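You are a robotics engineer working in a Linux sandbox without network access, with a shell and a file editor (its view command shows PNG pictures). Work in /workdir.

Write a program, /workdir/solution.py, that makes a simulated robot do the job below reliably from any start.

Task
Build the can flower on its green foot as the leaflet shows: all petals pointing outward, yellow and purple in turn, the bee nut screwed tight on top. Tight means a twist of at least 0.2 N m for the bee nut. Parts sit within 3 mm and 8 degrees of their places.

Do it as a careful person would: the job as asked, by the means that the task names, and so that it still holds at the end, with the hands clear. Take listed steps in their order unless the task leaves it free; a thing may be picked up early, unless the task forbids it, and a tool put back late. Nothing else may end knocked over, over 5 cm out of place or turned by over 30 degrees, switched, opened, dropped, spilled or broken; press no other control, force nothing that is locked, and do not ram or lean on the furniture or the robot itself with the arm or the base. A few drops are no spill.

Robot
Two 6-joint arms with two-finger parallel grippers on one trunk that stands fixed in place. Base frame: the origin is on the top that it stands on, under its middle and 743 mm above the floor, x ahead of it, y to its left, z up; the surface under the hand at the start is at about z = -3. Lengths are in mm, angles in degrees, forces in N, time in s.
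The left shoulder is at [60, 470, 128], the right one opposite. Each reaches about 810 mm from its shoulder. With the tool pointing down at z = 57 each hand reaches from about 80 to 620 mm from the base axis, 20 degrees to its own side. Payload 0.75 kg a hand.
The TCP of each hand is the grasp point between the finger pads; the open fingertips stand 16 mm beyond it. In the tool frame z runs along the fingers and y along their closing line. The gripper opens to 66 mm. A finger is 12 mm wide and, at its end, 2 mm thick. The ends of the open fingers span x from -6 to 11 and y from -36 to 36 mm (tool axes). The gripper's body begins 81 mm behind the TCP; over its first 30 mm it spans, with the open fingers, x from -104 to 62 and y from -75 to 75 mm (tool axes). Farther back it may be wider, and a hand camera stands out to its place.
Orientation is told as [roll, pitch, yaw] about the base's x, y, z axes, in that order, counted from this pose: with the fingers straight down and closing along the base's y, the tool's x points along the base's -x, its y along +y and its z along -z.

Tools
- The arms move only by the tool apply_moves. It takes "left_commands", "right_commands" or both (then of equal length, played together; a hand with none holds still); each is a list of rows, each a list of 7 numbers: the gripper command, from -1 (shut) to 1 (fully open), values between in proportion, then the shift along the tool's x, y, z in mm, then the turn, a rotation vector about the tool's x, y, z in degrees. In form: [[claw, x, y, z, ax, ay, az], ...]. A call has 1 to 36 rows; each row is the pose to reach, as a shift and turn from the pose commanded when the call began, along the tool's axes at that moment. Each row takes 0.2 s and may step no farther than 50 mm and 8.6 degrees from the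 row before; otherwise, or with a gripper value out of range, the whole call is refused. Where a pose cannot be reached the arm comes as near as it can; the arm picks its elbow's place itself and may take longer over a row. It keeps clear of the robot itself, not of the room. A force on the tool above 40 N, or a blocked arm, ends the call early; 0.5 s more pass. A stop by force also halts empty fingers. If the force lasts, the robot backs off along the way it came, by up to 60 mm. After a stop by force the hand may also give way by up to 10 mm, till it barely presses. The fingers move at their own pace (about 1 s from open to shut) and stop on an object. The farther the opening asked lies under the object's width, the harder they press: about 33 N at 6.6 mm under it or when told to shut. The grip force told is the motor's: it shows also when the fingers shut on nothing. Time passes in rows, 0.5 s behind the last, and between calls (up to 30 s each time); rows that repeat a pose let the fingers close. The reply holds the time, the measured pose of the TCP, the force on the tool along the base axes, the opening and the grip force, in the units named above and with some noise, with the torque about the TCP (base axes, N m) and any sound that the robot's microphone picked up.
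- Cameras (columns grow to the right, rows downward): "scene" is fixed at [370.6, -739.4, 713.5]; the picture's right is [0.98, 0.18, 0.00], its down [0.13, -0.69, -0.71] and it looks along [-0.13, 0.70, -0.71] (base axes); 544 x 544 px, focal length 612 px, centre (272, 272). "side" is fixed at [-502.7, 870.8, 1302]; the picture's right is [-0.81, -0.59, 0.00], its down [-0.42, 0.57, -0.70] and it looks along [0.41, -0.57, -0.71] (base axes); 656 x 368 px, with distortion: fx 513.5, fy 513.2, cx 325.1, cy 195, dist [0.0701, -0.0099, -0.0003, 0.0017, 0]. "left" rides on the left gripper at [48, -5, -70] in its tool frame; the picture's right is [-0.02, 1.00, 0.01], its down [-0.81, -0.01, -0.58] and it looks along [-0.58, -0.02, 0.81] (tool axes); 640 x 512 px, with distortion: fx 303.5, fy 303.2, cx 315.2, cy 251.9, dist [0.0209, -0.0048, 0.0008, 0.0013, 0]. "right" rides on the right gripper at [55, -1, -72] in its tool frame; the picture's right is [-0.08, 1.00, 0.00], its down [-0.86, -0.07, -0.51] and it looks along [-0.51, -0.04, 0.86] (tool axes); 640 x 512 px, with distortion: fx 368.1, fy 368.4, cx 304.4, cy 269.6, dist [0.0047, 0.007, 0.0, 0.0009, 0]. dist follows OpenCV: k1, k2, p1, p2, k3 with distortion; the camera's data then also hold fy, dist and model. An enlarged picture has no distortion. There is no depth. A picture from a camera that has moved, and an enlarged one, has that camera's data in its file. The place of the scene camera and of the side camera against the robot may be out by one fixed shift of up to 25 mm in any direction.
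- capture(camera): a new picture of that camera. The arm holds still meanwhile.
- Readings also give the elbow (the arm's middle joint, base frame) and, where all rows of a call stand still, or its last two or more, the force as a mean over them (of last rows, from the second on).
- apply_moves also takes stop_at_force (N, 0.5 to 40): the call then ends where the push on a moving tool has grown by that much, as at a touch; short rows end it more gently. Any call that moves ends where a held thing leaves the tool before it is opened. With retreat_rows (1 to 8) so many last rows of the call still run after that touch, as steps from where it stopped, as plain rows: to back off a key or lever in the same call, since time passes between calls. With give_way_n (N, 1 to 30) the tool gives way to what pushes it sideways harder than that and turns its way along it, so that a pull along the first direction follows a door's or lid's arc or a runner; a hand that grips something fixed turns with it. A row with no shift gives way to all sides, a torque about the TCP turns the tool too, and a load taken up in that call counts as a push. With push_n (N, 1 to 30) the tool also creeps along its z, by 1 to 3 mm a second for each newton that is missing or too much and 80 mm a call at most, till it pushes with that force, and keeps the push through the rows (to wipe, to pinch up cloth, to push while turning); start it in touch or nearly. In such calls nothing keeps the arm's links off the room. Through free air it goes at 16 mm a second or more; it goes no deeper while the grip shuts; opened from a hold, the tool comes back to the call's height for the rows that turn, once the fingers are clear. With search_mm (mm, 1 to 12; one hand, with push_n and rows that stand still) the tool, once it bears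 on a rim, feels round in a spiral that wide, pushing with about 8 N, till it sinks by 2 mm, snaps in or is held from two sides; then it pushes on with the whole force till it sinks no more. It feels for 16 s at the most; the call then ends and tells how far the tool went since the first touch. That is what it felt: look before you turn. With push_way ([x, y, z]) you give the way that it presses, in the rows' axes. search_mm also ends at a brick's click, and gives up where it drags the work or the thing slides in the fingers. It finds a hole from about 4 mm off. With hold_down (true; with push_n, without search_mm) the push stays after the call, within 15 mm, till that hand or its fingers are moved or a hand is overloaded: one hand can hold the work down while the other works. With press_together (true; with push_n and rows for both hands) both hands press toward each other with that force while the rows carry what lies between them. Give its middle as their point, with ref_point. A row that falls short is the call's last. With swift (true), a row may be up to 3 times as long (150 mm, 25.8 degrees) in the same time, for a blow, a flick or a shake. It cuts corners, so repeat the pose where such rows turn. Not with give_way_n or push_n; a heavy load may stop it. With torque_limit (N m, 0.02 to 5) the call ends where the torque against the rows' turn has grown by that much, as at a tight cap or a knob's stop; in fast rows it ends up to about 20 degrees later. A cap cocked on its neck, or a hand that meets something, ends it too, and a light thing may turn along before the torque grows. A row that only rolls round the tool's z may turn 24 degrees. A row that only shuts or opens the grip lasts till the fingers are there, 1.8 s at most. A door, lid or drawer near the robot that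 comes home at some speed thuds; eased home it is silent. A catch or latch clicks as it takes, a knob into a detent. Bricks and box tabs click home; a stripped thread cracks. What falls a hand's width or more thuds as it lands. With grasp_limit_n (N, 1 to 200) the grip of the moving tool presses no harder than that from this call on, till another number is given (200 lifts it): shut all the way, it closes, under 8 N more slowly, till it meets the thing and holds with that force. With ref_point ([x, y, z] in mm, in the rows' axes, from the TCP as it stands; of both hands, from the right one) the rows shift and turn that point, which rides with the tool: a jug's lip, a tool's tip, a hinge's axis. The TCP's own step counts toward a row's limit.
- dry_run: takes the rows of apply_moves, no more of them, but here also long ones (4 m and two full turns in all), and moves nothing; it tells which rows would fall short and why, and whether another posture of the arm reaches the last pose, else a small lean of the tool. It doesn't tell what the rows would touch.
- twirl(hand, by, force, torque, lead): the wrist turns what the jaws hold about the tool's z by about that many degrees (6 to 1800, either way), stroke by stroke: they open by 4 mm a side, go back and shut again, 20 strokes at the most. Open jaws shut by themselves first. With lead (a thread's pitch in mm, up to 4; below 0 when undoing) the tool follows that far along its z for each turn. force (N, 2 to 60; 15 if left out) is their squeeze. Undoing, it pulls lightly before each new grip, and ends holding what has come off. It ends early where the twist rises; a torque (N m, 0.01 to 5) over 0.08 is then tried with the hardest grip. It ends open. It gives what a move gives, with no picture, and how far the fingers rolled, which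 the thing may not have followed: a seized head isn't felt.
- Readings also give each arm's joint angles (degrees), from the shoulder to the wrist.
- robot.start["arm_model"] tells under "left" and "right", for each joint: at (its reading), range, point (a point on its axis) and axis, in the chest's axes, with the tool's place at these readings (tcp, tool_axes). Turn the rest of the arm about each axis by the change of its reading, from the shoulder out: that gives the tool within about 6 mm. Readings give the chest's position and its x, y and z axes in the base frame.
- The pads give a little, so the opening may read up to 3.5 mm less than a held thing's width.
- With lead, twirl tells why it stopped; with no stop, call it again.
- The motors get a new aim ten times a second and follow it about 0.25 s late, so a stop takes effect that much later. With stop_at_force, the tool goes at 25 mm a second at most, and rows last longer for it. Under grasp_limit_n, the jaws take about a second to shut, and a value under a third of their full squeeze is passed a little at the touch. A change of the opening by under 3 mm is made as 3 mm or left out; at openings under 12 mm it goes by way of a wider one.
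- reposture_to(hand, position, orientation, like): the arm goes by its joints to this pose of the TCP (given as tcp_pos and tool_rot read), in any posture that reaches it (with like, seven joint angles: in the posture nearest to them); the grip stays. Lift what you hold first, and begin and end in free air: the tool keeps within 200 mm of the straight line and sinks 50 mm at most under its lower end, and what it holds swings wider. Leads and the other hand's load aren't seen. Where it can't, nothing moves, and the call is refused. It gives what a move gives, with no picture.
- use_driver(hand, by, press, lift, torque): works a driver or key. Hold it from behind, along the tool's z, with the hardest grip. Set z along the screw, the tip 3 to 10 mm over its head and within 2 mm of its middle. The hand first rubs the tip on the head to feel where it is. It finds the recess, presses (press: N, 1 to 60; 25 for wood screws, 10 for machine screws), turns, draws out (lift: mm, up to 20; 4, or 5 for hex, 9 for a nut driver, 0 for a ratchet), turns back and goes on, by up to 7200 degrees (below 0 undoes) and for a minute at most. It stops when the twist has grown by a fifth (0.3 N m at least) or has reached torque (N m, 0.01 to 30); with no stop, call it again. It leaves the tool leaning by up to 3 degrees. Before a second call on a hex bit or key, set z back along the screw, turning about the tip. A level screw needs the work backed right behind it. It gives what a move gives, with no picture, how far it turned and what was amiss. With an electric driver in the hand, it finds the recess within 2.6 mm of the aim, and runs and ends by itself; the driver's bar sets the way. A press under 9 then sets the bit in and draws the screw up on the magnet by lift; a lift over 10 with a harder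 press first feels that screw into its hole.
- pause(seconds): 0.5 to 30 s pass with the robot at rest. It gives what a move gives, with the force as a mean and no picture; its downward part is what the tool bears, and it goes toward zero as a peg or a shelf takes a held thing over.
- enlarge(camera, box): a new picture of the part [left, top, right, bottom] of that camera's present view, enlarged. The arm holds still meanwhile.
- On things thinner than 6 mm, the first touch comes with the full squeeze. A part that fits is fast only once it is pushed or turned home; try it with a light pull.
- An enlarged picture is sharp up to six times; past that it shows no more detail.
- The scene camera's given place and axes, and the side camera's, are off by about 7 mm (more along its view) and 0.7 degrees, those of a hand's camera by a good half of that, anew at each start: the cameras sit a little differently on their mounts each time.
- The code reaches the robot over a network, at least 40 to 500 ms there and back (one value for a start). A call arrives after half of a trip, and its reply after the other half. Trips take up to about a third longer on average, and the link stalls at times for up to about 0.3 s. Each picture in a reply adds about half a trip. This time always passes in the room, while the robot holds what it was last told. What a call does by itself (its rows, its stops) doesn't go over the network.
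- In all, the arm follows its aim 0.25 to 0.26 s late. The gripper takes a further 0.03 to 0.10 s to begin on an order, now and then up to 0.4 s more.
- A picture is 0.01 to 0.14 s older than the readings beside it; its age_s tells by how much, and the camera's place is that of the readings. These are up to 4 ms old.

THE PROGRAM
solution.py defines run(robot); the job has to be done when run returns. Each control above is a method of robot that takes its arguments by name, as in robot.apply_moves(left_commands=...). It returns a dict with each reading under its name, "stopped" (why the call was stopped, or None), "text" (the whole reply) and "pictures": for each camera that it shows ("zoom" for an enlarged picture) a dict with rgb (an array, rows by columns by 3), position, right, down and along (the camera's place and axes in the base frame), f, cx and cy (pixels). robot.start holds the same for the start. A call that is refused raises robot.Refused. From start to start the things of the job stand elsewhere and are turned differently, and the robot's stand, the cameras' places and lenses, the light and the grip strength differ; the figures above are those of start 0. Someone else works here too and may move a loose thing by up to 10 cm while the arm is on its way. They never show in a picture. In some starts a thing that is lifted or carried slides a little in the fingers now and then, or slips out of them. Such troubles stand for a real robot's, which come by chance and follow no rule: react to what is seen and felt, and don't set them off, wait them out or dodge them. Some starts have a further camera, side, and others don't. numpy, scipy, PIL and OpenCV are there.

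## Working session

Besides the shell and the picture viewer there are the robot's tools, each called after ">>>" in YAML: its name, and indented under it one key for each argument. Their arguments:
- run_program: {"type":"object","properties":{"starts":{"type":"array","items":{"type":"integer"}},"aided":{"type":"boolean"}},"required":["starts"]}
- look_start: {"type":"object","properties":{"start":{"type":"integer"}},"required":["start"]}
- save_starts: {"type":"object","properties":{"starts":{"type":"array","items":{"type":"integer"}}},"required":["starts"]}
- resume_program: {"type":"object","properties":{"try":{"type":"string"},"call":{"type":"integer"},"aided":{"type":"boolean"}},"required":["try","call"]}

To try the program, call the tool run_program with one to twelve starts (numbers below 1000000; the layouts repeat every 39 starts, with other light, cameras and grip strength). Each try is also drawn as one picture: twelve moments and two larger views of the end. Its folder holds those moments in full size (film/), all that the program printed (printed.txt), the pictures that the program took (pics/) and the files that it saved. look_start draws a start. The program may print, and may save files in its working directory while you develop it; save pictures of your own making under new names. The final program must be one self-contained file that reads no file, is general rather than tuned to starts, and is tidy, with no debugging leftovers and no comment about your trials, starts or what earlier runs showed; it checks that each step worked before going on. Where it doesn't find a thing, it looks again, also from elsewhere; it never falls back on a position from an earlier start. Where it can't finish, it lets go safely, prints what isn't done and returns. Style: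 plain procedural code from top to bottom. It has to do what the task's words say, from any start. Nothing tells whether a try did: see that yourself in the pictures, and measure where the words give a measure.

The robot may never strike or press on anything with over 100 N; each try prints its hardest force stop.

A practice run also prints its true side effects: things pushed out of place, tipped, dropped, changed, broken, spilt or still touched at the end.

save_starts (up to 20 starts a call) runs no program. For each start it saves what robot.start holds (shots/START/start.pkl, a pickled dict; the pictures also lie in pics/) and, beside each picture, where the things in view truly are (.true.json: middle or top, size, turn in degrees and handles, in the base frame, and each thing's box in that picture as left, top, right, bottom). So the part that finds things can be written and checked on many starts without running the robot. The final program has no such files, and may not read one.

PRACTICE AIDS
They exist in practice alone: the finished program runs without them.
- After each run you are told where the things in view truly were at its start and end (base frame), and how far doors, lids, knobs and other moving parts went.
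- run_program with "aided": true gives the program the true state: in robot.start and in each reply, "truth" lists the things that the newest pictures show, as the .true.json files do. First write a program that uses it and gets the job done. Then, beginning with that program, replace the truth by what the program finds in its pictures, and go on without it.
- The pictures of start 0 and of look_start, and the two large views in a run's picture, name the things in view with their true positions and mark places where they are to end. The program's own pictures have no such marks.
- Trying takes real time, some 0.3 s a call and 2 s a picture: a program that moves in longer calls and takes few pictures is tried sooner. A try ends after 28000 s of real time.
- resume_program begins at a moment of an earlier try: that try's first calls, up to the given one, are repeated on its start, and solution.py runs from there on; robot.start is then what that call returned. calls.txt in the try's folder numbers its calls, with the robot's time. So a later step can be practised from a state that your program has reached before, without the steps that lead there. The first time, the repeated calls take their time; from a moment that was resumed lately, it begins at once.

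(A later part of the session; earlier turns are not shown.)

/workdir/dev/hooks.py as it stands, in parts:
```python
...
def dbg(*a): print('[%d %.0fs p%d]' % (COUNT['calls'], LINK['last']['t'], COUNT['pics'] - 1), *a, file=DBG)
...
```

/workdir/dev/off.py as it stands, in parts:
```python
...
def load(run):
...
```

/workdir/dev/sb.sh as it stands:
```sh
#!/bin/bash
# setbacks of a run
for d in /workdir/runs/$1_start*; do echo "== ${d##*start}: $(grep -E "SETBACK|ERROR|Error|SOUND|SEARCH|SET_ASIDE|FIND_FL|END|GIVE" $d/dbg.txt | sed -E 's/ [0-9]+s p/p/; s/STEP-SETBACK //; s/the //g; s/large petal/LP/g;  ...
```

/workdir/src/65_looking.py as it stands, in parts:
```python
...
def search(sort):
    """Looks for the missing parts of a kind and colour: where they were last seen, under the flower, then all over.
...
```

>>> run_program:
  starts: [49,60,61,62,63,64,65,66,67,68,69,70]

```text
start 49: the program ran to its end; ended at 1649 s after 1057 calls; force stops 0; side effects: none; picture: runs/052_start49/film.png
truly, at the start (base frame, mm): flower foot middle [302.0, -41.0, 75.0], turned -109.0 degrees; long stem bead middle [411.0, -204.0, 10.0], turned 50.0 degrees; pair of leaves middle [376.0, 77.0, 5.0], turned 176.0 degrees; long stem bead middle [225.0, -222.0, 10.0], turned -32.0 degrees; large slotted disc middle [284.0, 280.0, 10.0], turned -100.0 degrees; spacer bead middle [409.0, -29.0, 6.0], turned 103.0 degrees; small slotted disc middle [341.0, -214.0, 10.0], turned -14.0 degrees; domed bead middle [146.0, -244.0, 5.0], turned -103.0 degrees; large petal middle [226.0, -307.0, 19.0], turned -94.0 degrees; large petal middle [375.0, -362.0, 1.0], turned -138.0 degrees; large petal middle [30.0, -160.0, 1.0], turned 156.0 degrees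; large petal middle [132.0, -63.0, 1.0], turned 79.0 degrees; large petal middle [183.0, -97.0, 1.0], turned -94.0 degrees; large petal middle [559.0, -385.0, 1.0], turned -74.0 degrees; small petal middle [450.0, -109.0, 10.0], turned -138.0 degrees; small petal middle [468.0, 49.0, 10.0], turned -52.0 degrees
truly, at the end (base frame, mm): flower foot middle [308.0, -49.0, 75.0], turned -125.0 degrees; long stem bead middle [308.0, -49.0, 28.0], turned -131.0 degrees; pair of leaves middle [308.0, -49.0, 45.0], turned 60.0 degrees; long stem bead middle [308.0, -49.0, 62.0], turned -45.0 degrees; large slotted disc middle [308.0, -49.0, 84.0], turned -62.0 degrees; spacer bead middle [308.0, -49.0, 101.0], turned 87.0 degrees; small slotted disc middle [308.0, -49.0, 119.0], turned 36.0 degrees; domed bead middle [308.0, -49.0, 136.0], turned -114.0 degrees; large petal middle [247.0, -47.0, 87.0], turned 178.0 degrees; large petal middle [275.0, -101.0, 86.0], turned -122.0 degrees; large petal middle [337.0, -104.0, 86.0], turned -62.0 degrees; large petal middle [279.0, 5.0, 87.0], turned 118.0 degrees; large petal middle [341.0, 3.0, 87.0], turned 58.0 degrees; large petal middle [370.0, -51.0, 86.0], turned -2.0 degrees; small petal middle [351.0, -67.0, 120.0], turned -24.0 degrees; small petal middle [303.0, -1.0, 120.0], turned 96.0 degrees
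The flower is built; the wrist read 0.5 N m at the nut.
{'calls': 1057, 'pics': 367} 2678 147

start 60: the program ran to its end; ended at 1550 s after 1187 calls; force stops 0; side effects: none; picture: runs/052_start60/film.png
truly, at the start (base frame, mm): flower foot middle [283.0, 115.0, 69.0], turned 13.0 degrees; long stem bead middle [374.0, 420.0, 7.0], turned -45.0 degrees; pair of leaves middle [404.0, 95.0, 3.0], turned -83.0 degrees; long stem bead middle [234.0, -111.0, 7.0], turned 151.0 degrees; large slotted disc middle [181.0, -63.0, 7.0], turned -173.0 degrees; spacer bead middle [463.0, 345.0, 4.0], turned -52.0 degrees; small slotted disc middle [412.0, 200.0, 7.0], turned 127.0 degrees; domed bead middle [350.0, -21.0, 3.0], turned -137.0 degrees; large petal middle [91.0, -225.0, -1.0], turned -81.0 degrees; large petal middle [392.0, -211.0, 16.0], turned -80.0 degrees; large petal middle [192.0, -256.0, -1.0], turned 129.0 degrees; large petal middle [394.0, -94.0, -1.0], turned -71.0 degrees; large petal middle [352.0, -219.0, 16.0], turned -80.0 degrees; large petal middle [545.0, -199.0, -1.0], turned 75.0 degrees; small petal middle [373.0, 389.0, 8.0], turned 52.0 degrees; small petal middle [209.0, 375.0, 7.0], turned 113.0 degrees
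truly, at the end (base frame, mm): flower foot middle [286.0, 121.0, 69.0], turned -63.0 degrees; long stem bead middle [287.0, 121.0, 57.0], turned -69.0 degrees; pair of leaves middle [286.0, 121.0, 40.0], turned 125.0 degrees; long stem bead middle [286.0, 121.0, 24.0], turned 12.0 degrees; large slotted disc middle [287.0, 121.0, 77.0], turned 124.0 degrees; spacer bead middle [287.0, 121.0, 94.0], turned -130.0 degrees; small slotted disc middle [287.0, 121.0, 111.0], turned 157.0 degrees; domed bead middle [286.0, 121.0, 127.0], turned 124.0 degrees; large petal middle [254.0, 170.0, 80.0], turned 124.0 degrees; large petal middle [228.0, 117.0, 80.0], turned -176.0 degrees; large petal middle [261.0, 69.0, 80.0], turned -116.0 degrees; large petal middle [320.0, 73.0, 80.0], turned -56.0 degrees; large petal middle [345.0, 126.0, 80.0], turned 5.0 degrees; large petal middle [312.0, 175.0, 80.0], turned 64.0 degrees; small petal middle [328.0, 103.0, 112.0], turned -23.0 degrees; small petal middle [281.0, 165.0, 112.0], turned 97.0 degrees
The flower is built; the wrist read 0.44 N m at the nut.
{'calls': 1187, 'pics': 401} 2576 200

start 61: the program ran to its end; ended at 1369 s after 1042 calls; force stops 0; side effects: none; picture: runs/052_start61/film.png
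truly, at the start (base frame, mm): flower foot middle [348.0, 81.0, 72.0], turned 180.0 degrees; long stem bead middle [177.0, 193.0, 9.0], turned 70.0 degrees; pair of leaves middle [431.0, 27.0, 4.0], turned -102.0 degrees; long stem bead middle [222.0, 236.0, 9.0], turned -11.0 degrees; large slotted disc middle [403.0, 206.0, 9.0], turned -129.0 degrees; spacer bead middle [320.0, 349.0, 5.0], turned -154.0 degrees; small slotted disc middle [350.0, -86.0, 9.0], turned -140.0 degrees; domed bead middle [454.0, -88.0, 4.0], turned -46.0 degrees; large petal middle [249.0, 10.0, 0.0], turned 81.0 degrees; large petal middle [340.0, -289.0, 12.0], turned -52.0 degrees; large petal middle [141.0, 26.0, 0.0], turned 90.0 degrees; large petal middle [139.0, -241.0, 0.0], turned -149.0 degrees; large petal middle [227.0, -287.0, 8.0], turned -164.0 degrees; large petal middle [133.0, -118.0, 0.0], turned -153.0 degrees; small petal middle [80.0, 167.0, 9.0], turned -32.0 degrees; small petal middle [529.0, 355.0, 9.0], turned -8.0 degrees
truly, at the end (base frame, mm): flower foot middle [348.0, 80.0, 72.0], turned 177.0 degrees; long stem bead middle [348.0, 80.0, 59.0], turned 126.0 degrees; pair of leaves middle [348.0, 80.0, 43.0], turned -180.0 degrees; long stem bead middle [348.0, 80.0, 26.0], turned -13.0 degrees; large slotted disc middle [348.0, 81.0, 80.0], turned -180.0 degrees; spacer bead middle [348.0, 81.0, 98.0], turned -157.0 degrees; small slotted disc middle [348.0, 81.0, 115.0], turned 86.0 degrees; domed bead middle [348.0, 80.0, 131.0], turned -6.0 degrees; large petal middle [288.0, 81.0, 83.0], turned 180.0 degrees; large petal middle [318.0, 132.0, 83.0], turned 120.0 degrees; large petal middle [378.0, 28.0, 83.0], turned -61.0 degrees; large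 petal middle [318.0, 29.0, 83.0], turned -120.0 degrees; large petal middle [378.0, 133.0, 83.0], turned 60.0 degrees; large petal middle [408.0, 80.0, 83.0], turned 0.0 degrees; small petal middle [389.0, 101.0, 116.0], turned 26.0 degrees; small petal middle [386.0, 55.0, 116.0], turned -34.0 degrees
The flower is built; the wrist read 0.41 N m at the nut.
{'calls': 1042, 'pics': 367} 2219 138

start 62: the program ran to its end; ended at 1388 s after 999 calls; force stops 0; side effects: none; picture: runs/052_start62/film.png
truly, at the start (base frame, mm): flower foot middle [272.0, 11.0, 74.0], turned -34.0 degrees; long stem bead middle [151.0, -138.0, 10.0], turned 79.0 degrees; pair of leaves middle [436.0, -164.0, 5.0], turned -65.0 degrees; long stem bead middle [485.0, -161.0, 10.0], turned 126.0 degrees; large slotted disc middle [307.0, -235.0, 10.0], turned -79.0 degrees; spacer bead middle [451.0, 9.0, 6.0], turned -23.0 degrees; small slotted disc middle [461.0, 283.0, 10.0], turned -33.0 degrees; domed bead middle [358.0, -428.0, 5.0], turned 47.0 degrees; large petal middle [411.0, -267.0, 1.0], turned -160.0 degrees; large petal middle [78.0, -291.0, 1.0], turned 149.0 degrees; large petal middle [134.0, -212.0, 1.0], turned -101.0 degrees; large petal middle [514.0, -411.0, 1.0], turned -90.0 degrees; large petal middle [193.0, -356.0, 9.0], turned 147.0 degrees; large petal middle [427.0, -369.0, 19.0], turned -99.0 degrees; small petal middle [370.0, -106.0, 10.0], turned 103.0 degrees; small petal middle [189.0, 180.0, 10.0], turned 115.0 degrees
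truly, at the end (base frame, mm): flower foot middle [271.0, 12.0, 74.0], turned -44.0 degrees; long stem bead middle [271.0, 12.0, 27.0], turned -108.0 degrees; pair of leaves middle [271.0, 12.0, 44.0], turned -159.0 degrees; large slotted disc middle [271.0, 12.0, 82.0], turned 83.0 degrees; spacer bead middle [271.0, 12.0, 99.0], turned 22.0 degrees; small slotted disc middle [271.0, 12.0, 117.0], turned 173.0 degrees; domed bead middle [271.0, 12.0, 133.0], turned 15.0 degrees; large petal middle [326.0, 36.0, 85.0], turned 23.0 degrees; large petal middle [319.0, -25.0, 85.0], turned -37.0 degrees; large petal middle [263.0, -48.0, 85.0], turned -98.0 degrees; large petal middle [278.0, 72.0, 85.0], turned 83.0 degrees; large petal middle [223.0, 48.0, 85.0], turned 143.0 degrees; large petal middle [216.0, -12.0, 85.0], turned -157.0 degrees; small petal middle [289.0, -31.0, 118.0], turned -67.0 degrees; small petal middle [243.0, -25.0, 118.0], turned -127.0 degrees; small petal middle [225.0, 18.0, 118.0], turned 172.0 degrees
The flower is built; the wrist read 0.44 N m at the nut.
{'calls': 999, 'pics': 347} 2184 132

start 63: the program ran to its end; ended at 1301 s after 922 calls; force stops 0; side effects: none; picture: runs/052_start63/film.png
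truly, at the start (base frame, mm): flower foot middle [211.0, 85.0, 74.0], turned 47.0 degrees; long stem bead middle [340.0, 338.0, 11.0], turned -22.0 degrees; pair of leaves middle [453.0, 0.0, 6.0], turned 100.0 degrees; long stem bead middle [442.0, -157.0, 11.0], turned -177.0 degrees; large slotted disc middle [422.0, 355.0, 11.0], turned -144.0 degrees; spacer bead middle [111.0, -63.0, 7.0], turned 25.0 degrees; small slotted disc middle [322.0, -94.0, 11.0], turned 127.0 degrees; domed bead middle [446.0, 108.0, 6.0], turned 34.0 degrees; large petal middle [369.0, 29.0, 2.0], turned -63.0 degrees; large petal middle [182.0, -117.0, 2.0], turned -175.0 degrees; large petal middle [246.0, -263.0, 2.0], turned -69.0 degrees; large petal middle [328.0, -304.0, 2.0], turned 158.0 degrees; large petal middle [92.0, -110.0, 2.0], turned 122.0 degrees; large petal middle [593.0, -316.0, 2.0], turned -130.0 degrees; small petal middle [170.0, 248.0, 10.0], turned -162.0 degrees; small petal middle [358.0, 141.0, 10.0], turned 170.0 degrees
truly, at the end (base frame, mm): flower foot middle [215.0, 82.0, 74.0], turned 36.0 degrees; long stem bead middle [215.0, 82.0, 28.0], turned -28.0 degrees; pair of leaves middle [215.0, 82.0, 45.0], turned -12.0 degrees; long stem bead middle [215.0, 82.0, 61.0], turned -140.0 degrees; large slotted disc middle [215.0, 82.0, 83.0], turned 167.0 degrees; spacer bead middle [215.0, 82.0, 100.0], turned 19.0 degrees; small slotted disc middle [215.0, 82.0, 118.0], turned -161.0 degrees; domed bead middle [215.0, 82.0, 134.0], turned 22.0 degrees; large petal middle [174.0, 38.0, 85.0], turned -133.0 degrees; large petal middle [256.0, 126.0, 85.0], turned 47.0 degrees; large petal middle [198.0, 140.0, 85.0], turned 107.0 degrees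; large petal middle [156.0, 96.0, 85.0], turned 167.0 degrees; large petal middle [274.0, 68.0, 85.0], turned -13.0 degrees; large petal middle [233.0, 24.0, 85.0], turned -73.0 degrees; small petal middle [180.0, 113.0, 118.0], turned 139.0 degrees; small petal middle [171.0, 67.0, 118.0], turned -161.0 degrees
The flower is built; the wrist read 0.44 N m at the nut.
{'calls': 922, 'pics': 356} 2107 121

start 64: the program ran to its end; ended at 1268 s after 954 calls; force stops 0; side effects: none; picture: runs/052_start64/film.png
truly, at the start (base frame, mm): flower foot middle [334.0, -116.0, 67.0], turned 159.0 degrees; long stem bead middle [297.0, 138.0, 7.0], turned -35.0 degrees; pair of leaves middle [430.0, -30.0, 2.0], turned 31.0 degrees; long stem bead middle [342.0, 151.0, 7.0], turned 177.0 degrees; large slotted disc middle [319.0, -11.0, 7.0], turned -98.0 degrees; spacer bead middle [386.0, 53.0, 3.0], turned -47.0 degrees; small slotted disc middle [147.0, 15.0, 7.0], turned -50.0 degrees; domed bead middle [493.0, -327.0, 2.0], turned 141.0 degrees; large petal middle [240.0, -321.0, -2.0], turned -106.0 degrees; large petal middle [100.0, -209.0, -2.0], turned -123.0 degrees; large petal middle [329.0, -265.0, 15.0], turned -85.0 degrees; large petal middle [485.0, -249.0, 7.0], turned 107.0 degrees; large petal middle [121.0, -98.0, -2.0], turned -177.0 degrees; large petal middle [444.0, -161.0, -2.0], turned 23.0 degrees; small petal middle [407.0, 331.0, 6.0], turned -154.0 degrees; small petal middle [466.0, 117.0, 6.0], turned -115.0 degrees
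truly, at the end (base frame, mm): flower foot middle [334.0, -114.0, 67.0], turned 124.0 degrees; long stem bead middle [334.0, -114.0, 23.0], turned -63.0 degrees; pair of leaves middle [334.0, -114.0, 39.0], turned -35.0 degrees; long stem bead middle [333.0, -115.0, 55.0], turned 51.0 degrees; large slotted disc middle [334.0, -114.0, 75.0], turned -153.0 degrees; spacer bead middle [334.0, -115.0, 92.0], turned -86.0 degrees; small slotted disc middle [334.0, -115.0, 109.0], turned -65.0 degrees; domed bead middle [333.0, -115.0, 125.0], turned 112.0 degrees; large petal middle [284.0, -84.0, 78.0], turned 148.0 degrees; large petal middle [282.0, -141.0, 78.0], turned -153.0 degrees; large petal middle [331.0, -172.0, 78.0], turned -93.0 degrees; large petal middle [383.0, -145.0, 78.0], turned -32.0 degrees; large petal middle [385.0, -88.0, 78.0], turned 28.0 degrees; large petal middle [337.0, -57.0, 78.0], turned 86.0 degrees; small petal middle [308.0, -151.0, 110.0], turned -125.0 degrees; small petal middle [359.0, -79.0, 110.0], turned 55.0 degrees
The flower is built; the wrist read 0.5 N m at the nut.
{'calls': 954, 'pics': 382} 2161 174

start 65: the program ran to its end; ended at 2035 s after 1436 calls; force stops 0; side effects: cf hub high on the floor; picture: runs/052_start65/film.png
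truly, at the start (base frame, mm): flower foot middle [314.0, 30.0, 72.0], turned 47.0 degrees; long stem bead middle [450.0, 172.0, 9.0], turned -168.0 degrees; pair of leaves middle [450.0, 35.0, 4.0], turned -88.0 degrees; long stem bead middle [402.0, 88.0, 9.0], turned -142.0 degrees; large slotted disc middle [359.0, -102.0, 9.0], turned 20.0 degrees; spacer bead middle [118.0, -8.0, 5.0], turned 40.0 degrees; small slotted disc middle [266.0, 174.0, 9.0], turned -66.0 degrees; domed bead middle [294.0, -278.0, 4.0], turned 87.0 degrees; large petal middle [147.0, -254.0, 0.0], turned -169.0 degrees; large petal middle [172.0, -49.0, 0.0], turned 106.0 degrees; large petal middle [252.0, -183.0, 0.0], turned 77.0 degrees; large petal middle [536.0, -333.0, 0.0], turned -40.0 degrees; large petal middle [120.0, -156.0, 0.0], turned -109.0 degrees; large petal middle [446.0, -253.0, 7.0], turned 174.0 degrees; small petal middle [267.0, 335.0, 8.0], turned -153.0 degrees; small petal middle [378.0, 193.0, 8.0], turned 90.0 degrees
truly, at the end (base frame, mm): flower foot middle [314.0, 30.0, 72.0], turned 47.0 degrees; long stem bead middle [315.0, 29.0, 59.0], turned -131.0 degrees; pair of leaves middle [315.0, 29.0, 42.0], turned -176.0 degrees; long stem bead middle [315.0, 30.0, 26.0], turned -50.0 degrees; large slotted disc middle [314.0, 29.0, 80.0], turned -176.0 degrees; spacer bead middle [315.0, 29.0, 97.0], turned 39.0 degrees; small slotted disc middle [-2207.0, 321.0, -707.0], turned 1.0 degrees; domed bead middle [294.0, -278.0, 4.0], turned 87.0 degrees; large petal middle [374.0, 34.0, 83.0], turned 5.0 degrees; large petal middle [348.0, -21.0, 83.0], turned -56.0 degrees; large petal middle [288.0, -25.0, 83.0], turned -117.0 degrees; large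 petal middle [254.0, 25.0, 83.0], turned -175.0 degrees; large petal middle [281.0, 80.0, 83.0], turned 123.0 degrees; large petal middle [340.0, 84.0, 83.0], turned 66.0 degrees; small petal middle [267.0, 335.0, 8.0], turned -153.0 degrees; small petal middle [378.0, 193.0, 8.0], turned 90.0 degrees
Not done: small disc, small petal, small petal, small petal, small petal, small petal, small petal, dome, bee, tightening the nut.
{'calls': 1436, 'pics': 771} 2781 415

start 66: the program ran to its end; ended at 1291 s after 1045 calls; force stops 1, the hardest at 40 N; side effects: none; picture: runs/052_start66/film.png
truly, at the start (base frame, mm): flower foot middle [335.0, -16.0, 69.0], turned -154.0 degrees; long stem bead middle [207.0, 118.0, 8.0], turned 179.0 degrees; pair of leaves middle [422.0, 6.0, 3.0], turned 100.0 degrees; long stem bead middle [79.0, -184.0, 8.0], turned 55.0 degrees; large slotted disc middle [88.0, -110.0, 8.0], turned -149.0 degrees; spacer bead middle [459.0, -172.0, 4.0], turned 44.0 degrees; small slotted disc middle [421.0, 189.0, 8.0], turned 93.0 degrees; domed bead middle [334.0, 143.0, 3.0], turned -38.0 degrees; large petal middle [331.0, -334.0, -1.0], turned -69.0 degrees; large petal middle [428.0, -284.0, -1.0], turned -174.0 degrees; large petal middle [186.0, 17.0, -1.0], turned -147.0 degrees; large petal middle [299.0, -132.0, 11.0], turned 116.0 degrees; large petal middle [208.0, -127.0, -1.0], turned -120.0 degrees; large petal middle [344.0, -101.0, 7.0], turned 15.0 degrees; small petal middle [338.0, 208.0, 7.0], turned 95.0 degrees; small petal middle [155.0, 256.0, 7.0], turned 162.0 degrees
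truly, at the end (base frame, mm): flower foot middle [336.0, -23.0, 69.0], turned 73.0 degrees; long stem bead middle [336.0, -22.0, 24.0], turned 146.0 degrees; pair of leaves middle [336.0, -22.0, 40.0], turned -45.0 degrees; long stem bead middle [336.0, -22.0, 56.0], turned 105.0 degrees; large slotted disc middle [336.0, -22.0, 77.0], turned -104.0 degrees; spacer bead middle [336.0, -22.0, 94.0], turned -79.0 degrees; small slotted disc middle [336.0, -22.0, 110.0], turned 43.0 degrees; domed bead middle [336.0, -22.0, 126.0], turned -118.0 degrees; large petal middle [280.0, -38.0, 80.0], turned -164.0 degrees; large petal middle [392.0, -7.0, 80.0], turned 16.0 degrees; large petal middle [350.0, 34.0, 80.0], turned 76.0 degrees; large petal middle [321.0, -79.0, 80.0], turned -104.0 degrees; large petal middle [378.0, -63.0, 80.0], turned -45.0 degrees; large petal middle [295.0, 19.0, 80.0], turned 135.0 degrees; small petal middle [326.0, 21.0, 111.0], turned 102.0 degrees; small petal middle [293.0, -9.0, 111.0], turned 163.0 degrees
The flower is built; the wrist read 0.43 N m at the nut.
{'calls': 1045, 'pics': 366} 2336 129

start 67: the program ran to its end; ended at 1440 s after 1003 calls; force stops 0; side effects: none; picture: runs/052_start67/film.png
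truly, at the start (base frame, mm): flower foot middle [340.0, 56.0, 68.0], turned -96.0 degrees; long stem bead middle [432.0, 51.0, 4.0], turned 111.0 degrees; pair of leaves middle [381.0, -76.0, -1.0], turned -80.0 degrees; long stem bead middle [307.0, 149.0, 4.0], turned -136.0 degrees; large slotted disc middle [188.0, -117.0, 4.0], turned 24.0 degrees; spacer bead middle [248.0, 369.0, 0.0], turned -162.0 degrees; small slotted disc middle [454.0, 167.0, 4.0], turned 118.0 degrees; domed bead middle [306.0, -48.0, -1.0], turned 91.0 degrees; large petal middle [441.0, -35.0, -5.0], turned -98.0 degrees; large petal middle [315.0, -112.0, -5.0], turned -132.0 degrees; large petal middle [390.0, -317.0, -5.0], turned -78.0 degrees; large petal middle [572.0, -223.0, -5.0], turned -84.0 degrees; large petal middle [309.0, -229.0, 3.0], turned 151.0 degrees; large petal middle [475.0, -257.0, 3.0], turned -9.0 degrees; small petal middle [165.0, 267.0, 4.0], turned 172.0 degrees; small petal middle [240.0, 55.0, 4.0], turned 44.0 degrees
truly, at the end (base frame, mm): flower foot middle [340.0, 56.0, 68.0], turned -97.0 degrees; long stem bead middle [340.0, 55.0, 22.0], turned 85.0 degrees; pair of leaves middle [340.0, 55.0, 38.0], turned -150.0 degrees; long stem bead middle [340.0, 56.0, 55.0], turned -150.0 degrees; large slotted disc middle [340.0, 56.0, 76.0], turned 92.0 degrees; spacer bead middle [340.0, 56.0, 94.0], turned -163.0 degrees; small slotted disc middle [340.0, 55.0, 111.0], turned -179.0 degrees; domed bead middle [340.0, 56.0, 128.0], turned 95.0 degrees; large petal middle [289.0, 24.0, 79.0], turned -150.0 degrees; large petal middle [391.0, 89.0, 79.0], turned 36.0 degrees; large petal middle [339.0, 116.0, 79.0], turned 91.0 degrees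; large petal middle [341.0, -5.0, 79.0], turned -90.0 degrees; large petal middle [393.0, 26.0, 79.0], turned -30.0 degrees; large petal middle [287.0, 84.0, 79.0], turned 152.0 degrees; small petal middle [363.0, 16.0, 112.0], turned -59.0 degrees; small petal middle [362.0, 96.0, 112.0], turned 62.0 degrees
The flower is built; the wrist read 0.49 N m at the nut.
{'calls': 1003, 'pics': 353} 2163 134

start 68: the program ran to its end; ended at 1490 s after 916 calls; force stops 0; side effects: none; picture: runs/052_start68/film.png
truly, at the start (base frame, mm): flower foot middle [378.0, 0.0, 68.0], turned 170.0 degrees; long stem bead middle [422.0, 68.0, 7.0], turned 114.0 degrees; pair of leaves middle [477.0, -63.0, 2.0], turned -93.0 degrees; long stem bead middle [265.0, 21.0, 7.0], turned -67.0 degrees; large slotted disc middle [341.0, 101.0, 7.0], turned -3.0 degrees; spacer bead middle [246.0, -14.0, 3.0], turned 162.0 degrees; small slotted disc middle [277.0, -154.0, 7.0], turned -157.0 degrees; domed bead middle [519.0, -314.0, 2.0], turned 78.0 degrees; large petal middle [159.0, -139.0, -1.0], turned -92.0 degrees; large petal middle [377.0, -321.0, 15.0], turned -95.0 degrees; large petal middle [199.0, -398.0, -1.0], turned -121.0 degrees; large petal middle [109.0, -255.0, -1.0], turned 140.0 degrees; large petal middle [358.0, -123.0, -1.0], turned -161.0 degrees; large petal middle [451.0, -199.0, -1.0], turned 95.0 degrees; small petal middle [149.0, -36.0, 7.0], turned 64.0 degrees; small petal middle [188.0, 241.0, 7.0], turned -7.0 degrees
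truly, at the end (base frame, mm): flower foot middle [357.0, -33.0, 68.0], turned 135.0 degrees; long stem bead middle [358.0, -33.0, 55.0], turned 61.0 degrees; pair of leaves middle [357.0, -34.0, 40.0], turned 146.0 degrees; long stem bead middle [358.0, -33.0, 24.0], turned -55.0 degrees; large slotted disc middle [357.0, -33.0, 76.0], turned -152.0 degrees; spacer bead middle [357.0, -33.0, 93.0], turned 124.0 degrees; small slotted disc middle [357.0, -33.0, 109.0], turned 112.0 degrees; domed bead middle [357.0, -33.0, 125.0], turned 5.0 degrees; large petal middle [408.0, -6.0, 79.0], turned 28.0 degrees; large petal middle [406.0, -65.0, 79.0], turned -33.0 degrees; large petal middle [355.0, -91.0, 79.0], turned -92.0 degrees; large petal middle [359.0, 24.0, 79.0], turned 88.0 degrees; large petal middle [308.0, -3.0, 79.0], turned 148.0 degrees; large petal middle [306.0, -60.0, 79.0], turned -153.0 degrees; small petal middle [401.0, -40.0, 110.0], turned -9.0 degrees; small petal middle [330.0, -68.0, 110.0], turned -128.0 degrees
The flower is built; the wrist read 0.44 N m at the nut.
{'calls': 916, 'pics': 333} 2418 111

start 69: the program ran to its end; ended at 1183 s after 983 calls; force stops 0; side effects: none; picture: runs/052_start69/film.png
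truly, at the start (base frame, mm): flower foot middle [308.0, -5.0, 69.0], turned -85.0 degrees; long stem bead middle [457.0, 59.0, 8.0], turned -37.0 degrees; pair of leaves middle [461.0, -131.0, 3.0], turned -140.0 degrees; long stem bead middle [371.0, -88.0, 8.0], turned 154.0 degrees; large slotted disc middle [339.0, -174.0, 8.0], turned -115.0 degrees; spacer bead middle [175.0, -40.0, 4.0], turned -155.0 degrees; small slotted disc middle [189.0, 66.0, 8.0], turned 21.0 degrees; domed bead middle [383.0, -7.0, 3.0], turned 164.0 degrees; large petal middle [99.0, -120.0, 0.0], turned -170.0 degrees; large petal middle [279.0, -321.0, 0.0], turned -34.0 degrees; large petal middle [56.0, -237.0, 0.0], turned -168.0 degrees; large petal middle [240.0, -140.0, 0.0], turned 85.0 degrees; large petal middle [378.0, -332.0, 0.0], turned 70.0 degrees; large petal middle [556.0, -383.0, 0.0], turned -79.0 degrees; small petal middle [281.0, 288.0, 8.0], turned -38.0 degrees; small petal middle [188.0, 181.0, 8.0], turned -136.0 degrees
truly, at the end (base frame, mm): flower foot middle [307.0, -3.0, 69.0], turned -92.0 degrees; long stem bead middle [307.0, -3.0, 56.0], turned -37.0 degrees; pair of leaves middle [307.0, -3.0, 40.0], turned 173.0 degrees; long stem bead middle [307.0, -4.0, 25.0], turned -173.0 degrees; large slotted disc middle [306.0, -3.0, 77.0], turned -9.0 degrees; spacer bead middle [306.0, -4.0, 93.0], turned -136.0 degrees; small slotted disc middle [306.0, -3.0, 110.0], turned 142.0 degrees; domed bead middle [306.0, -3.0, 126.0], turned 152.0 degrees; large petal middle [363.0, -12.0, 79.0], turned -9.0 degrees; large petal middle [249.0, 5.0, 79.0], turned 171.0 degrees; large petal middle [270.0, -49.0, 79.0], turned -129.0 degrees;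 large petal middle [342.0, 41.0, 79.0], turned 51.0 degrees; large petal middle [285.0, 50.0, 79.0], turned 111.0 degrees; large petal middle [327.0, -57.0, 79.0], turned -68.0 degrees; small petal middle [341.0, -31.0, 111.0], turned -38.0 degrees; small petal middle [347.0, 13.0, 111.0], turned 22.0 degrees
The flower is built; the wrist read 0.55 N m at the nut.
{'calls': 983, 'pics': 375} 2031 127

start 70: the program ran to its end; ended at 1865 s after 1311 calls; force stops 1, the hardest at 40 N; side effects: none; picture: runs/052_start70/film.png
truly, at the start (base frame, mm): flower foot middle [342.0, 34.0, 72.0], turned 97.0 degrees; long stem bead middle [130.0, 18.0, 10.0], turned -23.0 degrees; pair of leaves middle [452.0, 17.0, 6.0], turned -85.0 degrees; long stem bead middle [232.0, 50.0, 10.0], turned 149.0 degrees; large slotted disc middle [343.0, -154.0, 10.0], turned 87.0 degrees; spacer bead middle [320.0, -43.0, 7.0], turned 141.0 degrees; small slotted disc middle [132.0, 113.0, 10.0], turned -180.0 degrees; domed bead middle [128.0, -42.0, 6.0], turned 109.0 degrees; large petal middle [253.0, -32.0, 2.0], turned 68.0 degrees; large petal middle [452.0, -108.0, 2.0], turned 100.0 degrees; large petal middle [335.0, -315.0, 19.0], turned -80.0 degrees; large petal middle [437.0, -313.0, 2.0], turned -160.0 degrees; large petal middle [123.0, -194.0, 2.0], turned 171.0 degrees; large petal middle [571.0, -262.0, 2.0], turned 50.0 degrees; small petal middle [244.0, 106.0, 10.0], turned 153.0 degrees; small petal middle [406.0, 158.0, 10.0], turned -60.0 degrees
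truly, at the end (base frame, mm): flower foot middle [351.0, 41.0, 72.0], turned -102.0 degrees; long stem bead middle [351.0, 42.0, 59.0], turned 130.0 degrees; pair of leaves middle [352.0, 41.0, 43.0], turned 84.0 degrees; long stem bead middle [351.0, 42.0, 27.0], turned 61.0 degrees; large slotted disc middle [351.0, 42.0, 80.0], turned -95.0 degrees; spacer bead middle [351.0, 42.0, 97.0], turned -37.0 degrees; small slotted disc middle [352.0, 42.0, 113.0], turned 53.0 degrees; domed bead middle [351.0, 41.0, 129.0], turned -122.0 degrees; large petal middle [304.0, 75.0, 82.0], turned 145.0 degrees; large petal middle [298.0, 17.0, 82.0], turned -155.0 degrees; large petal middle [346.0, -17.0, 82.0], turned -95.0 degrees; large petal middle [357.0, 99.0, 82.0], turned 85.0 degrees; large petal middle [404.0, 66.0, 82.0], turned 25.0 degrees; large petal middle [399.0, 8.0, 82.0], turned -35.0 degrees; small petal middle [325.0, 5.0, 114.0], turned -126.0 degrees; small petal middle [396.0, 36.0, 114.0], turned -7.0 degrees
The flower is built; the wrist read 0.41 N m at the nut.
{'calls': 1311, 'pics': 520} 3082 207
```

```bash
cd /workdir; n=$(grep -n "MOVE small disc" runs/052_start65/dbg.txt | head -1 | cut -d: -f1); sed -n "$((n-3)),$((n+30))p" runs/052_start65/dbg.txt | cut -c1-170; dev/sb.sh 052 | cut -c1-400
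```

```text
[584 849s p278]   look_at large petal True ['0.76/1.00'] [0.3 0.5 0.5] [ 0.  -1.  -0.7]
[586 852s p279]   look_at large petal True ['0.80/0.96'] [ 0.5 -0.2  0.2] [ 0.3 -0.3  0. ]
[588 854s p280]   look_at large petal True ['0.91/0.98'] [0.3 0.7 1. ] [ 0.5 -0.2  1.2]
[588 854s p280] MOVE small disc wood loose [263. 170.  -2.] tilt 0 0.0 l az 0 lean -0 steps 1 
[590 860s p281]   look_at small disc True ['0.87/1.00'] [-0.1 -0.4  0.2] [-0.1  0.   0. ]
[592 864s p281]     settle 1.5 0 [ 1.  -0.1 -0.5] 
[593 865s p281]     settle 0.8 0 [-0.4 -0.1 -0.2] 
[594 867s p281]     dip  3.8 [-0.4 -0.1 -0.2]
[597 870s p282]   in_hand True ['0.93/0.72'] gap 18.1 [-0.2  0.1  0. ] [-0.1 -0.2 -0. ]
[597 870s p282] MOVE small disc wood held [263. 170.  -2.] tilt 0 0.0 l az -0 lean 0 steps 1 
[598 876s p282] STOPPED apply_moves stopped in row 13 (left hand): the held thing left the tool; the commanded pose is now the measured one
[598 876s p282] STEP-SETBACK stopped in row 13 (left hand): the held thing left the tool; the commanded pose is now the measured one
[599 877s p282] SOUND heard: thud, thud
[600 879s p282] NOTE_SLIP left the small disc has slipped out of the fingers calls 2
[600 879s p282] STEP-SETBACK the small disc has slipped out of the fingers
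[602 883s p283]   look_at large disc True ['0.89/0.36'] [ 0.6 -0.3  0.2] [ 0.2 -0.3  0.6]
[611 890s p290]     parts_in [184.  83.   6.] 8 [('small petal', 'teal', '0.88')] 0.0
[612 890s p291]     parts_in [173. 107.   6.] 8 [('small petal', 'teal', '0.86')] 0.0
[623 912s p301]     parts_in [173. 107.   6.] 11 [('small petal', 'teal', '0.83')] 0.1
[628 912s p306]     parts_in [185.  85.   6.] 5 [('small petal', 'teal', '0.84')] 0.1
[680 996s p352]     parts_in [119.  95.   6.] 30 [('small petal', 'teal', '0.94')] 0.0
[682 996s p354]     parts_in [389. 214.   6.] 21 [('small petal', 'teal', '0.96')] 0.0
[684 996s p356]     parts_in [177. 113.   6.] 14 [('small petal', 'teal', '0.80')] 0.1
[688 996s p360]     parts_in [389. 176.   6.] 8 [('small petal', 'teal', '0.92')] 0.0
[698 1015s p369]     parts_in [183. 115.   6.] 31 [('small petal', 'teal', '0.90')] 0.0
[701 1015s p372]     parts_in [366. 212.   6.] 24 [('small petal', 'teal', '0.77')] 0.1
[710 1032s p380]     parts_in [366. 231.   6.] 38 [('small petal', 'teal', '1.00')] 0.0
[714 1032s p384]     parts_in [356. 200.   6.] 23 [('small petal', 'teal', '0.92')] 0.0
[716 1032s p386]     parts_in [246. 316.   6.] 20 [('small petal', 'teal', '0.94')] 0.0
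[727 1060s p395]     parts_in [165. 104.   6.] 23 [('small petal', 'teal', '0.86')] 0.0
[729 1060s p397]     parts_in [248. 313.   6.] 20 [('small petal', 'teal', '0.84')] 0.0
[735 1071s p402]     parts_in [374. 272.   6.] 27 [('small petal', 'teal', '0.73')] 0.1
[736 1071s p403]     parts_in [112.  67.   6.] 25 [('small petal', 'teal', '0.90')] 0.0
[738 1071s p405]     parts_in [172.  73.   6.] 20 [('small petal', 'teal', '0.80')] 0.1
== 49: [224p169] SET_ASIDE right [243p172] SET_ASIDE right [490p230] LP did not go in [503p233] LP did not go in [517p236] LP did not go in [618p269] SP is not where it was [629p278] SEARCH ('SP', 'teal') [829p322] SP did not go in [1016p355] stopped in row 3 (right hand): held thing left tool; comman [1041p359] flower has been moved [1057p366] END [] 0 [0.5] 
== 60: [243p176] SET_ASIDE left [263p181] leaves has slid in fingers [306p190] bead did not go in [407p212] LP did not go in [455p224] LP has slid in fingers [456p224] SOUND heard: thud [456p224] stopped in row 11 (right hand): held thing left tool; comman [458p224] LP has slipped [473p234] SEARCH ('LP', 'yellow') [607p263] LP did not go in [651p274] LP has missed its slot [653p275] arm has no roo
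== 61: [234p172] SET_ASIDE left [252p175] SET_ASIDE left [446p219] LP is not held well [448p219] LP has slipped [458p227] SEARCH ('LP', 'purple') [582p257] LP did not go in [586p259] LP has slid in fingers [687p288] small disc did not go in [1042p366] END [] 0 [0.41] 
== 62: [211p155] SET_ASIDE right [227p158] SET_ASIDE right [246p161] SET_ASIDE left [274p166] leaves did not go in [732p285] SP has slid in fingers [746p288] SP did not go in [763p291] arm does not settle [774p294] SP did not go in [781p295] SET_ASIDE left [999p346] END [] 0 [0.44] 
== 63: [241p185] SET_ASIDE left [261p188] SET_ASIDE left [632p282] SP did not go in [922p355] END [] 0 [0.44] 
== 64: [256p194] SET_ASIDE right [621p300] SP is not where it was [629p306] SEARCH ('SP', 'teal') [768p339] SP did not go in [938p374] flower has been moved [954p381] END [] 0 [0.5] 
== 65: [598p282] stopped in row 13 (left hand): held thing left tool; command [599p282] SOUND heard: thud, thud [600p282] small disc has slipped [775p439] SEARCH ('small disc', 'wood') [782p442] small disc is not where it was [1131p760] SEARCH ('small disc', 'wood') [1137p763] small disc is not where it was [1149p770] SETBACK search_from arm fell short [1150p770] SETBACK search_from arm fell short
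== 66: [221p159] SET_ASIDE right [237p162] SET_ASIDE right [573p251] stopped in row 5 (left hand): held thing left tool; commande [575p251] small disc has slipped [597p268] SEARCH ('small disc', 'wood') [642p278] SP has slid in fingers [704p295] SP did not go in [713p298] SP did not go in [974p352] stopped in row 2 (right hand): force on tool passed its limi [1045p365] END [] 0 [0.43] 
== 67: [208p167] bead did not go in [242p174] SET_ASIDE left [260p177] SET_ASIDE left [277p180] SET_ASIDE right [346p193] fingers do not get down round part [882p330] fingers do not get down round part [1003p352] END [] 0 [0.49] 
== 68: [209p153] arm does not settle [241p160] SET_ASIDE right [596p257] SP did not go in [666p274] SP did not go in [709p284] SP did not go in [900p325] flower has been moved [916p332] END [] 0 [0.44] 
== 69: [250p191] SET_ASIDE left [271p194] SET_ASIDE right [546p265] spacer did not go in [630p287] SP did not go in [639p290] SP did not go in [648p293] SP did not go in [664p296] SP did not go in [671p297] SET_ASIDE left [725p309] SP did not go in [983p374] END [] 0 [0.55] 
== 70: [373p299] SET_ASIDE left [389p302] SET_ASIDE right [396p305] leaves is not where it was [413p319] SEARCH ('leaves', 'green') [438p324] leaves did not go in [453p327] leaves did not go in [625p365] LP did not go in [961p449] SP did not go in [1029p466] SP did not go in [1216p505] stopped in row 2 (left hand): force on tool passed its limi [1295p512] flower has been moved [1311p519] END [] 0 
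```

```bash
cd /workdir/dev; export OMP_NUM_THREADS=1; cat > q8.py <<'E'
import re,glob,pickle,numpy as np
np.set_printoptions(precision=0,suppress=True)
for f in sorted(glob.glob('/workdir/runs/0[3456]*/dbg.txt')):
    run=f.split('/')[-2]
    if int(run[:3])<37 or run[:3]=='049': continue
    T=open(f).read().split('\n'); L=None
    for i,l in enumerate(T):
        m=re.match(r'\[(\d+) .*STOPPED apply_moves stopped in row (\d+) \((\w+) hand\): the held',l)
        if not m: continue
        try: L=L or pickle.load(open(f.replace('dbg.txt','log.pkl'),'rb'))
        except Exception: continue
        n,row,h=int(m.group(1)),int(m.group(2)),m.group(3)
        if n>=len(L): continue
        rows=np.vstack([np.zeros(7),L[n][1][h+'_commands']]); row=min(row,len(rows)-1); v=np.linalg.norm(np.diff(rows[:,1:4],axis=0),axis=1)*5
        mv=[k for k in T[:i] if 'MOVE' in k or 'SCREW_NUT' in k][-1]; kind=re.search(r'MOVE (.*?) \w+ (loose|held|built)',mv); kind=kind.group(1) if kind else 'nut'
        if kind=='nut': continue
        found=[k for k in T[i:] if 'LOOK_FOR' in k][:1]; found=re.search(r'array\((.*?)\)',found[0]).group(1) if found and 'array' in found[0] else None
        print(run[:3],run[9:],kind,np.array(L[n][2][h+'_tcp_pos']),'row',row,'/',len(v),'v',v[max(row-4,0):row],found)
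E
python3 q8.py; sed -n '1,277p' ../src/65_looking.py | grep -n "def " 
```

```text
038 12 large petal [284. 129. 121.] row 4 / 4 v [253. 248.   0.   0.] None
038 7 small petal [450. 324.  40.] row 3 / 3 v [82. 27.  0.] None
038 7 bee [260. 114.  40.] row 5 / 5 v [25. 25. 25.  0.] None
039 13 small petal [232.  27. 120.] row 16 / 18 v [199. 212. 223. 185.] None
039 13 small petal [ 229. -164.  100.] row 5 / 11 v [133. 161. 189. 214.] None
039 13 small petal [326.  40. 206.] row 21 / 21 v [18. 18.  0.  0.] None
039 21 large petal [274. -77.  48.] row 11 / 11 v [194. 190.   0.   0.] None
039 21 small petal [294. 141. 146.] row 5 / 5 v [184. 146. 119.   0.] None
041 15 bee [394. 278. 108.] row 8 / 24 v [109. 108. 107. 106.] None
048 31 large petal [ 324. -104.   56.] row 11 / 13 v [210. 207. 204. 200.] None
048 31 bee [234. -33. 104.] row 5 / 22 v [74. 75. 75. 75.] None
048 31 bee [248.  -3. 156.] row 6 / 18 v [117. 117. 117. 117.] None
050 41 small disc [290. 103. 163.] row 4 / 7 v [37. 34. 29. 29.] None
050 43 large disc [335. -66.  44.] row 5 / 5 v [25. 25. 25.  0.] None
050 48 small petal [260.  43. 144.] row 7 / 9 v [182. 174. 166. 158.] [364.17, -37.49, 112.69]
051 50 large disc [230.  19. 191.] row 16 / 16 v [84. 84.  0.  0.] None
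051 51 large disc [ 125. -146.   50.] row 5 / 5 v [25. 25. 25.  0.] None
051 54 small petal [356. -72. 152.] row 4 / 4 v [147. 156. 157.   0.] None
051 56 small disc [320.  12. 189.] row 5 / 6 v [192. 193. 194.   0.] [381.26, 139.84,  -6.83]
052 60 large petal [207.  51. 211.] row 11 / 29 v [67. 68. 69. 70.] [291.78,  57.72,   6.73]
052 65 small disc [257. 109. 248.] row 13 / 20 v [69. 68. 67. 66.] [105.45,  14.18,   7.56]
052 66 small disc [356.  90. 173.] row 5 / 11 v [203. 205. 206. 207.] None
6:def best_views(hand, poses, costs, points, part=None):
32:def close_views(hand, near, part, points=None):
45:def overviews(hand, place, tilts=(12, 30, 48), sides=(-50, 50)):
59:def take_in(sighting):
74:def levelled(kind, pose):
79:def stray_outlines(wide, kind, colour):
93:def look_for(hand, wide, kind, colour):
108:def search_from(hand, joints, sort):
121:def search(sort):
149:def swing_of_petals(picture, disc):
163:def slot_match(picture, disc, twists):
176:def turn_to_slots(picture, disc):
197:def sightings_near(picture, part):
211:def look_at(hand, part, margin=9.0):
232:def look_past_fingers(hand, disc):
240:def go_and_look(hand, near, part, points=None):
248:def slid_poses(kind, pose, tool):
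259:def look_in_hand(hand):
```

```bash
cd /workdir; sed -n '1,58p;195,277p' src/65_looking.py
```

```text
# ---------------------------------------------------------------- looking at known parts, and for missing ones

LOOKING_GAP = 44.0


def best_views(hand, poses, costs, points, part=None):
    """Joint readings for up to three of the tool poses that are free, cheap and show the points well."""
    poses, mount, lens = np.array(poses), ARMS[hand]["mount"], ARMS[hand]["lens"]
    joints = joints_for(hand, poses)
    free = np.flatnonzero(joint_room(joints) > 2)
    if len(free):
        free = free[clearances(hand, poses[free], obstacles()) > 9]
    own, others = hand_screens(hand, np.eye(4), coming_gap(hand)), part_screens(points.mean(0), part)
    face = (part["pose"] @ BLADE_ROOT)[:3, 2] if part and "petal" in part["kind"] else UP
    ranked, views = [], []
    for i in sorted(free, key=lambda i: costs[i]):
        if len(ranked) > 24 and costs[i] > sorted(ranked)[8][0]:
            break
        camera = poses[i] @ mount
        shown = points[inside(lens, pixels(lens, moved(inv(camera), points)), 14)]
        shown = shown[unscreened(moved(inv(poses[i]), shown), mount[:3, 3], own, 2.0)]
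        share = unscreened(shown, camera[:3, 3], others).sum() / len(points)
        ray = unit(camera[:3, 3] - points.mean(0))
        grazing = np.clip(0.8 - 2 * min(ray[2], abs(ray @ face)), 0, 0.6)
        ranked.append((costs[i] + 1 - share + 2 * max(0.3 - share, 0) + grazing, i))
    for _, i in sorted(ranked):
        if all(norm(poses[i, :3, 3] - poses[taken, :3, 3]) > 45 for taken in views):
            views.append(i)
    return list(joints[views[:3]])


def close_views(hand, near, part, points=None):
    """Views of a part from close by, with the tool turned nearly as it is in a given pose."""
    if points is None:
        skin = SHAPES[part["kind"]]["skin"]
        points = moved(part["pose"], skin[::1 + len(skin) // 50, :3])
    steps = np.array(list(itertools.product(range(-75, 26, 25), range(-210, 211, 35), (25, 45, 75, 110), (0, 18, -30))))
    poses = [near @ turn("y", -tilt) @ shift(x, y, -back) for x, y, back, tilt in steps]
    views = best_views(hand, poses, norm(steps * [1.2, 1.2, 1, 3], axis=1) / 420, points, part)
    if not views:
        raise Setback(f"the {part['kind']} cannot be seen from there")
    return views


def overviews(hand, place, tilts=(12, 30, 48), sides=(-50, 50)):
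    """Views of the table round a place, from different sides."""
    place = np.r_[place[:2], WORLD["table"]]
    points = place + np.vstack([circle(radius, 0, 12) for radius in (25, 70, 115)])
    away = bearing(place - ARMS[hand]["shoulder"])
    steps = np.array(list(itertools.product(tilts, range(0, 360, 45), (240, 310), (0, -33, 33))))
    views = []
    for side in sides:
        poses = [shift(*place) @ turn("z", away + side) @ turn("y", 180 - tilt) @ turn("z", roll) @ shift(z=-distance)
                 @ turn("y", aside) @ turn("x", -10) @ inv(ARMS[hand]["mount"]) for tilt, roll, distance, aside in steps]
        views += best_views(hand, poses, (steps[:, 0] + np.abs(steps[:, 3])) / 150, points)[:1]
    return views




def sightings_near(picture, part):
    """Tries for a known part that has shifted a little, fallen over, or slid in the hand that offers it."""
    kind, colour = part["kind"], part["colour"]
    if offering_hands():
        poses = slid_poses(kind, part["pose"], tool_pose(offering_hands()[0]))
        return [best_fit(picture, kind, colour, poses, part, reach=5.0, slack=(4.0, 8.0))]
    sightings = [refind(picture, part)]
    if part["state"] == "loose":
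        free = ~parts_mask(picture, [near for near in parts_that_are("loose", "built") if near is not part])
        paint = patches(colour_mask(picture, colour) & free & grown(parts_mask(picture, [part]), 90), 200)
        sightings += [recognise(picture, kind, colour, patch, rare, part) for patch in paint[:1] for rare in (False, True)]
    return sightings


def look_at(hand, part, margin=9.0):
    """Measures a part anew from where the hand is."""
    kind, colour = part["kind"], part["colour"]
    picture = zoom_on(hand, moved(part["pose"], SHAPES[kind]["hull"]), margin)
    sighting = best_fit(picture, kind, colour, [part["pose"]], part, reach=3.0, slack=(3.0, 3.0))
    if not sighting or sighting["score"] < 0.72:
        sighting = max(filter(None, [sighting, *sightings_near(picture, part)]), key=lambda rival: rival["score"], default=None)
    if not sighting or sighting["shown"] < (0.12 if kind in PETAL_OF else 0.2):
        return False
    part["pose"] = twisted_like(kind, sighting["pose"], part["pose"])
    if kind == "foot":
        eye = camera_of(picture)[:3, 3]
        top = eye + (rod_top() - eye) * (WORLD["table"] - eye[2]) / (part["pose"][2, 3] - eye[2])
        part["pose"] = frame(aligned(part["pose"], UP)[:3, :3], top - UP * SHAPES["foot"]["height"])
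    elif part["state"] == "built" and kind in PETAL_OF:
        return turn_to_slots(picture, part)
    else:
        part["pose"] = levelled(kind, part["pose"])
    return True


def look_past_fingers(hand, disc):
    """Corrects a disc's pose by as much of it as shows from right over it."""
    picture = zoom_on(hand, moved(disc["pose"], SHAPES[disc["kind"]]["hull"]), 4.0)
    sighting = fit_pose(picture, disc["kind"], disc["pose"], screens_in(picture, middle_of(disc), disc), 1.5, (0.8, 0.3))
    if sighting["score"] > 0.7 and norm((sighting["pose"] - disc["pose"])[:3, 3]) < 1.8:
        disc["pose"] = sighting["pose"]


def go_and_look(hand, near, part, points=None):
    for joints in close_views(hand, near, part, points):
        travel(hand, joints)
        if look_at(hand, part):
            return True
    return False


def slid_poses(kind, pose, tool):
    """Poses that a held part may have come to: swung or slid in the fingers, spun, or tipped before they shut."""
    tip, base = tool @ shift(*FINGERTIP), pose @ shift(z=SHAPES[kind]["hull"][:, 2].min())
    changes = [turn("y", angle) for angle in (0, -7, 7, -14, 14, -22, 22, -32, 32, -44, 44)]
    for way in (-1, 1):
        changes += [turn("x", 8 * way), turn("z", 8 * way), shift(x=6 * way), shift(z=6 * way)]
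    spun = [pose @ turn("z", angle) for angle in (-12, 12, -24, 24, -36, 36, -48, 48)[:SHAPES[kind]["period"] // 15]]
    tipped = [base @ turn("y", angle) @ inv(base) @ pose for angle in (13, 26, -13)]
    return [tip @ change @ inv(tip) @ pose for change in changes] + spun + tipped


def look_in_hand(hand):
    """Measures how the part lies between the fingers, unless other things hide it."""
    part, tool = ARMS[hand]["load"], tool_pose(hand)
    kind, pose = part["kind"], tool @ inv(part["grasp"])
    picture = zoom_on(hand, moved(pose, SHAPES[kind]["hull"]), 6.0)
    points = moved(pose, seen_edges(picture, kind, pose, hand_screens(hand, tool, picture["gap"], part))[0][:, :3])
    if unscreened(points, camera_of(picture)[:3, 3], part_screens(pose[:3, 3], part)).sum() < 0.5 * len(points):
        return False
    sighting = None
    for poses, reach, slack in (([pose], 0.5, 1.0), ([pose], 2.5, 2.0), (slid_poses(kind, pose, tool), 5.0, 4.0)):
        if not sighting or sighting["score"] < (0.75 if reach > 3 else 0.85):
            rival = best_fit(picture, kind, None, poses, part, reach=reach, slack=(slack, 2 * slack))
            if rival and (not sighting or rival["score"] - sighting["score"] > 0.15 - 0.11 * same_part(rival, sighting, 12)):
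                sighting = rival
    if sighting:
        part["grasp"] = inv(twisted_like(kind, sighting["pose"], pose)) @ pose_at(hand, picture["joints"])
    return bool(sighting)
```

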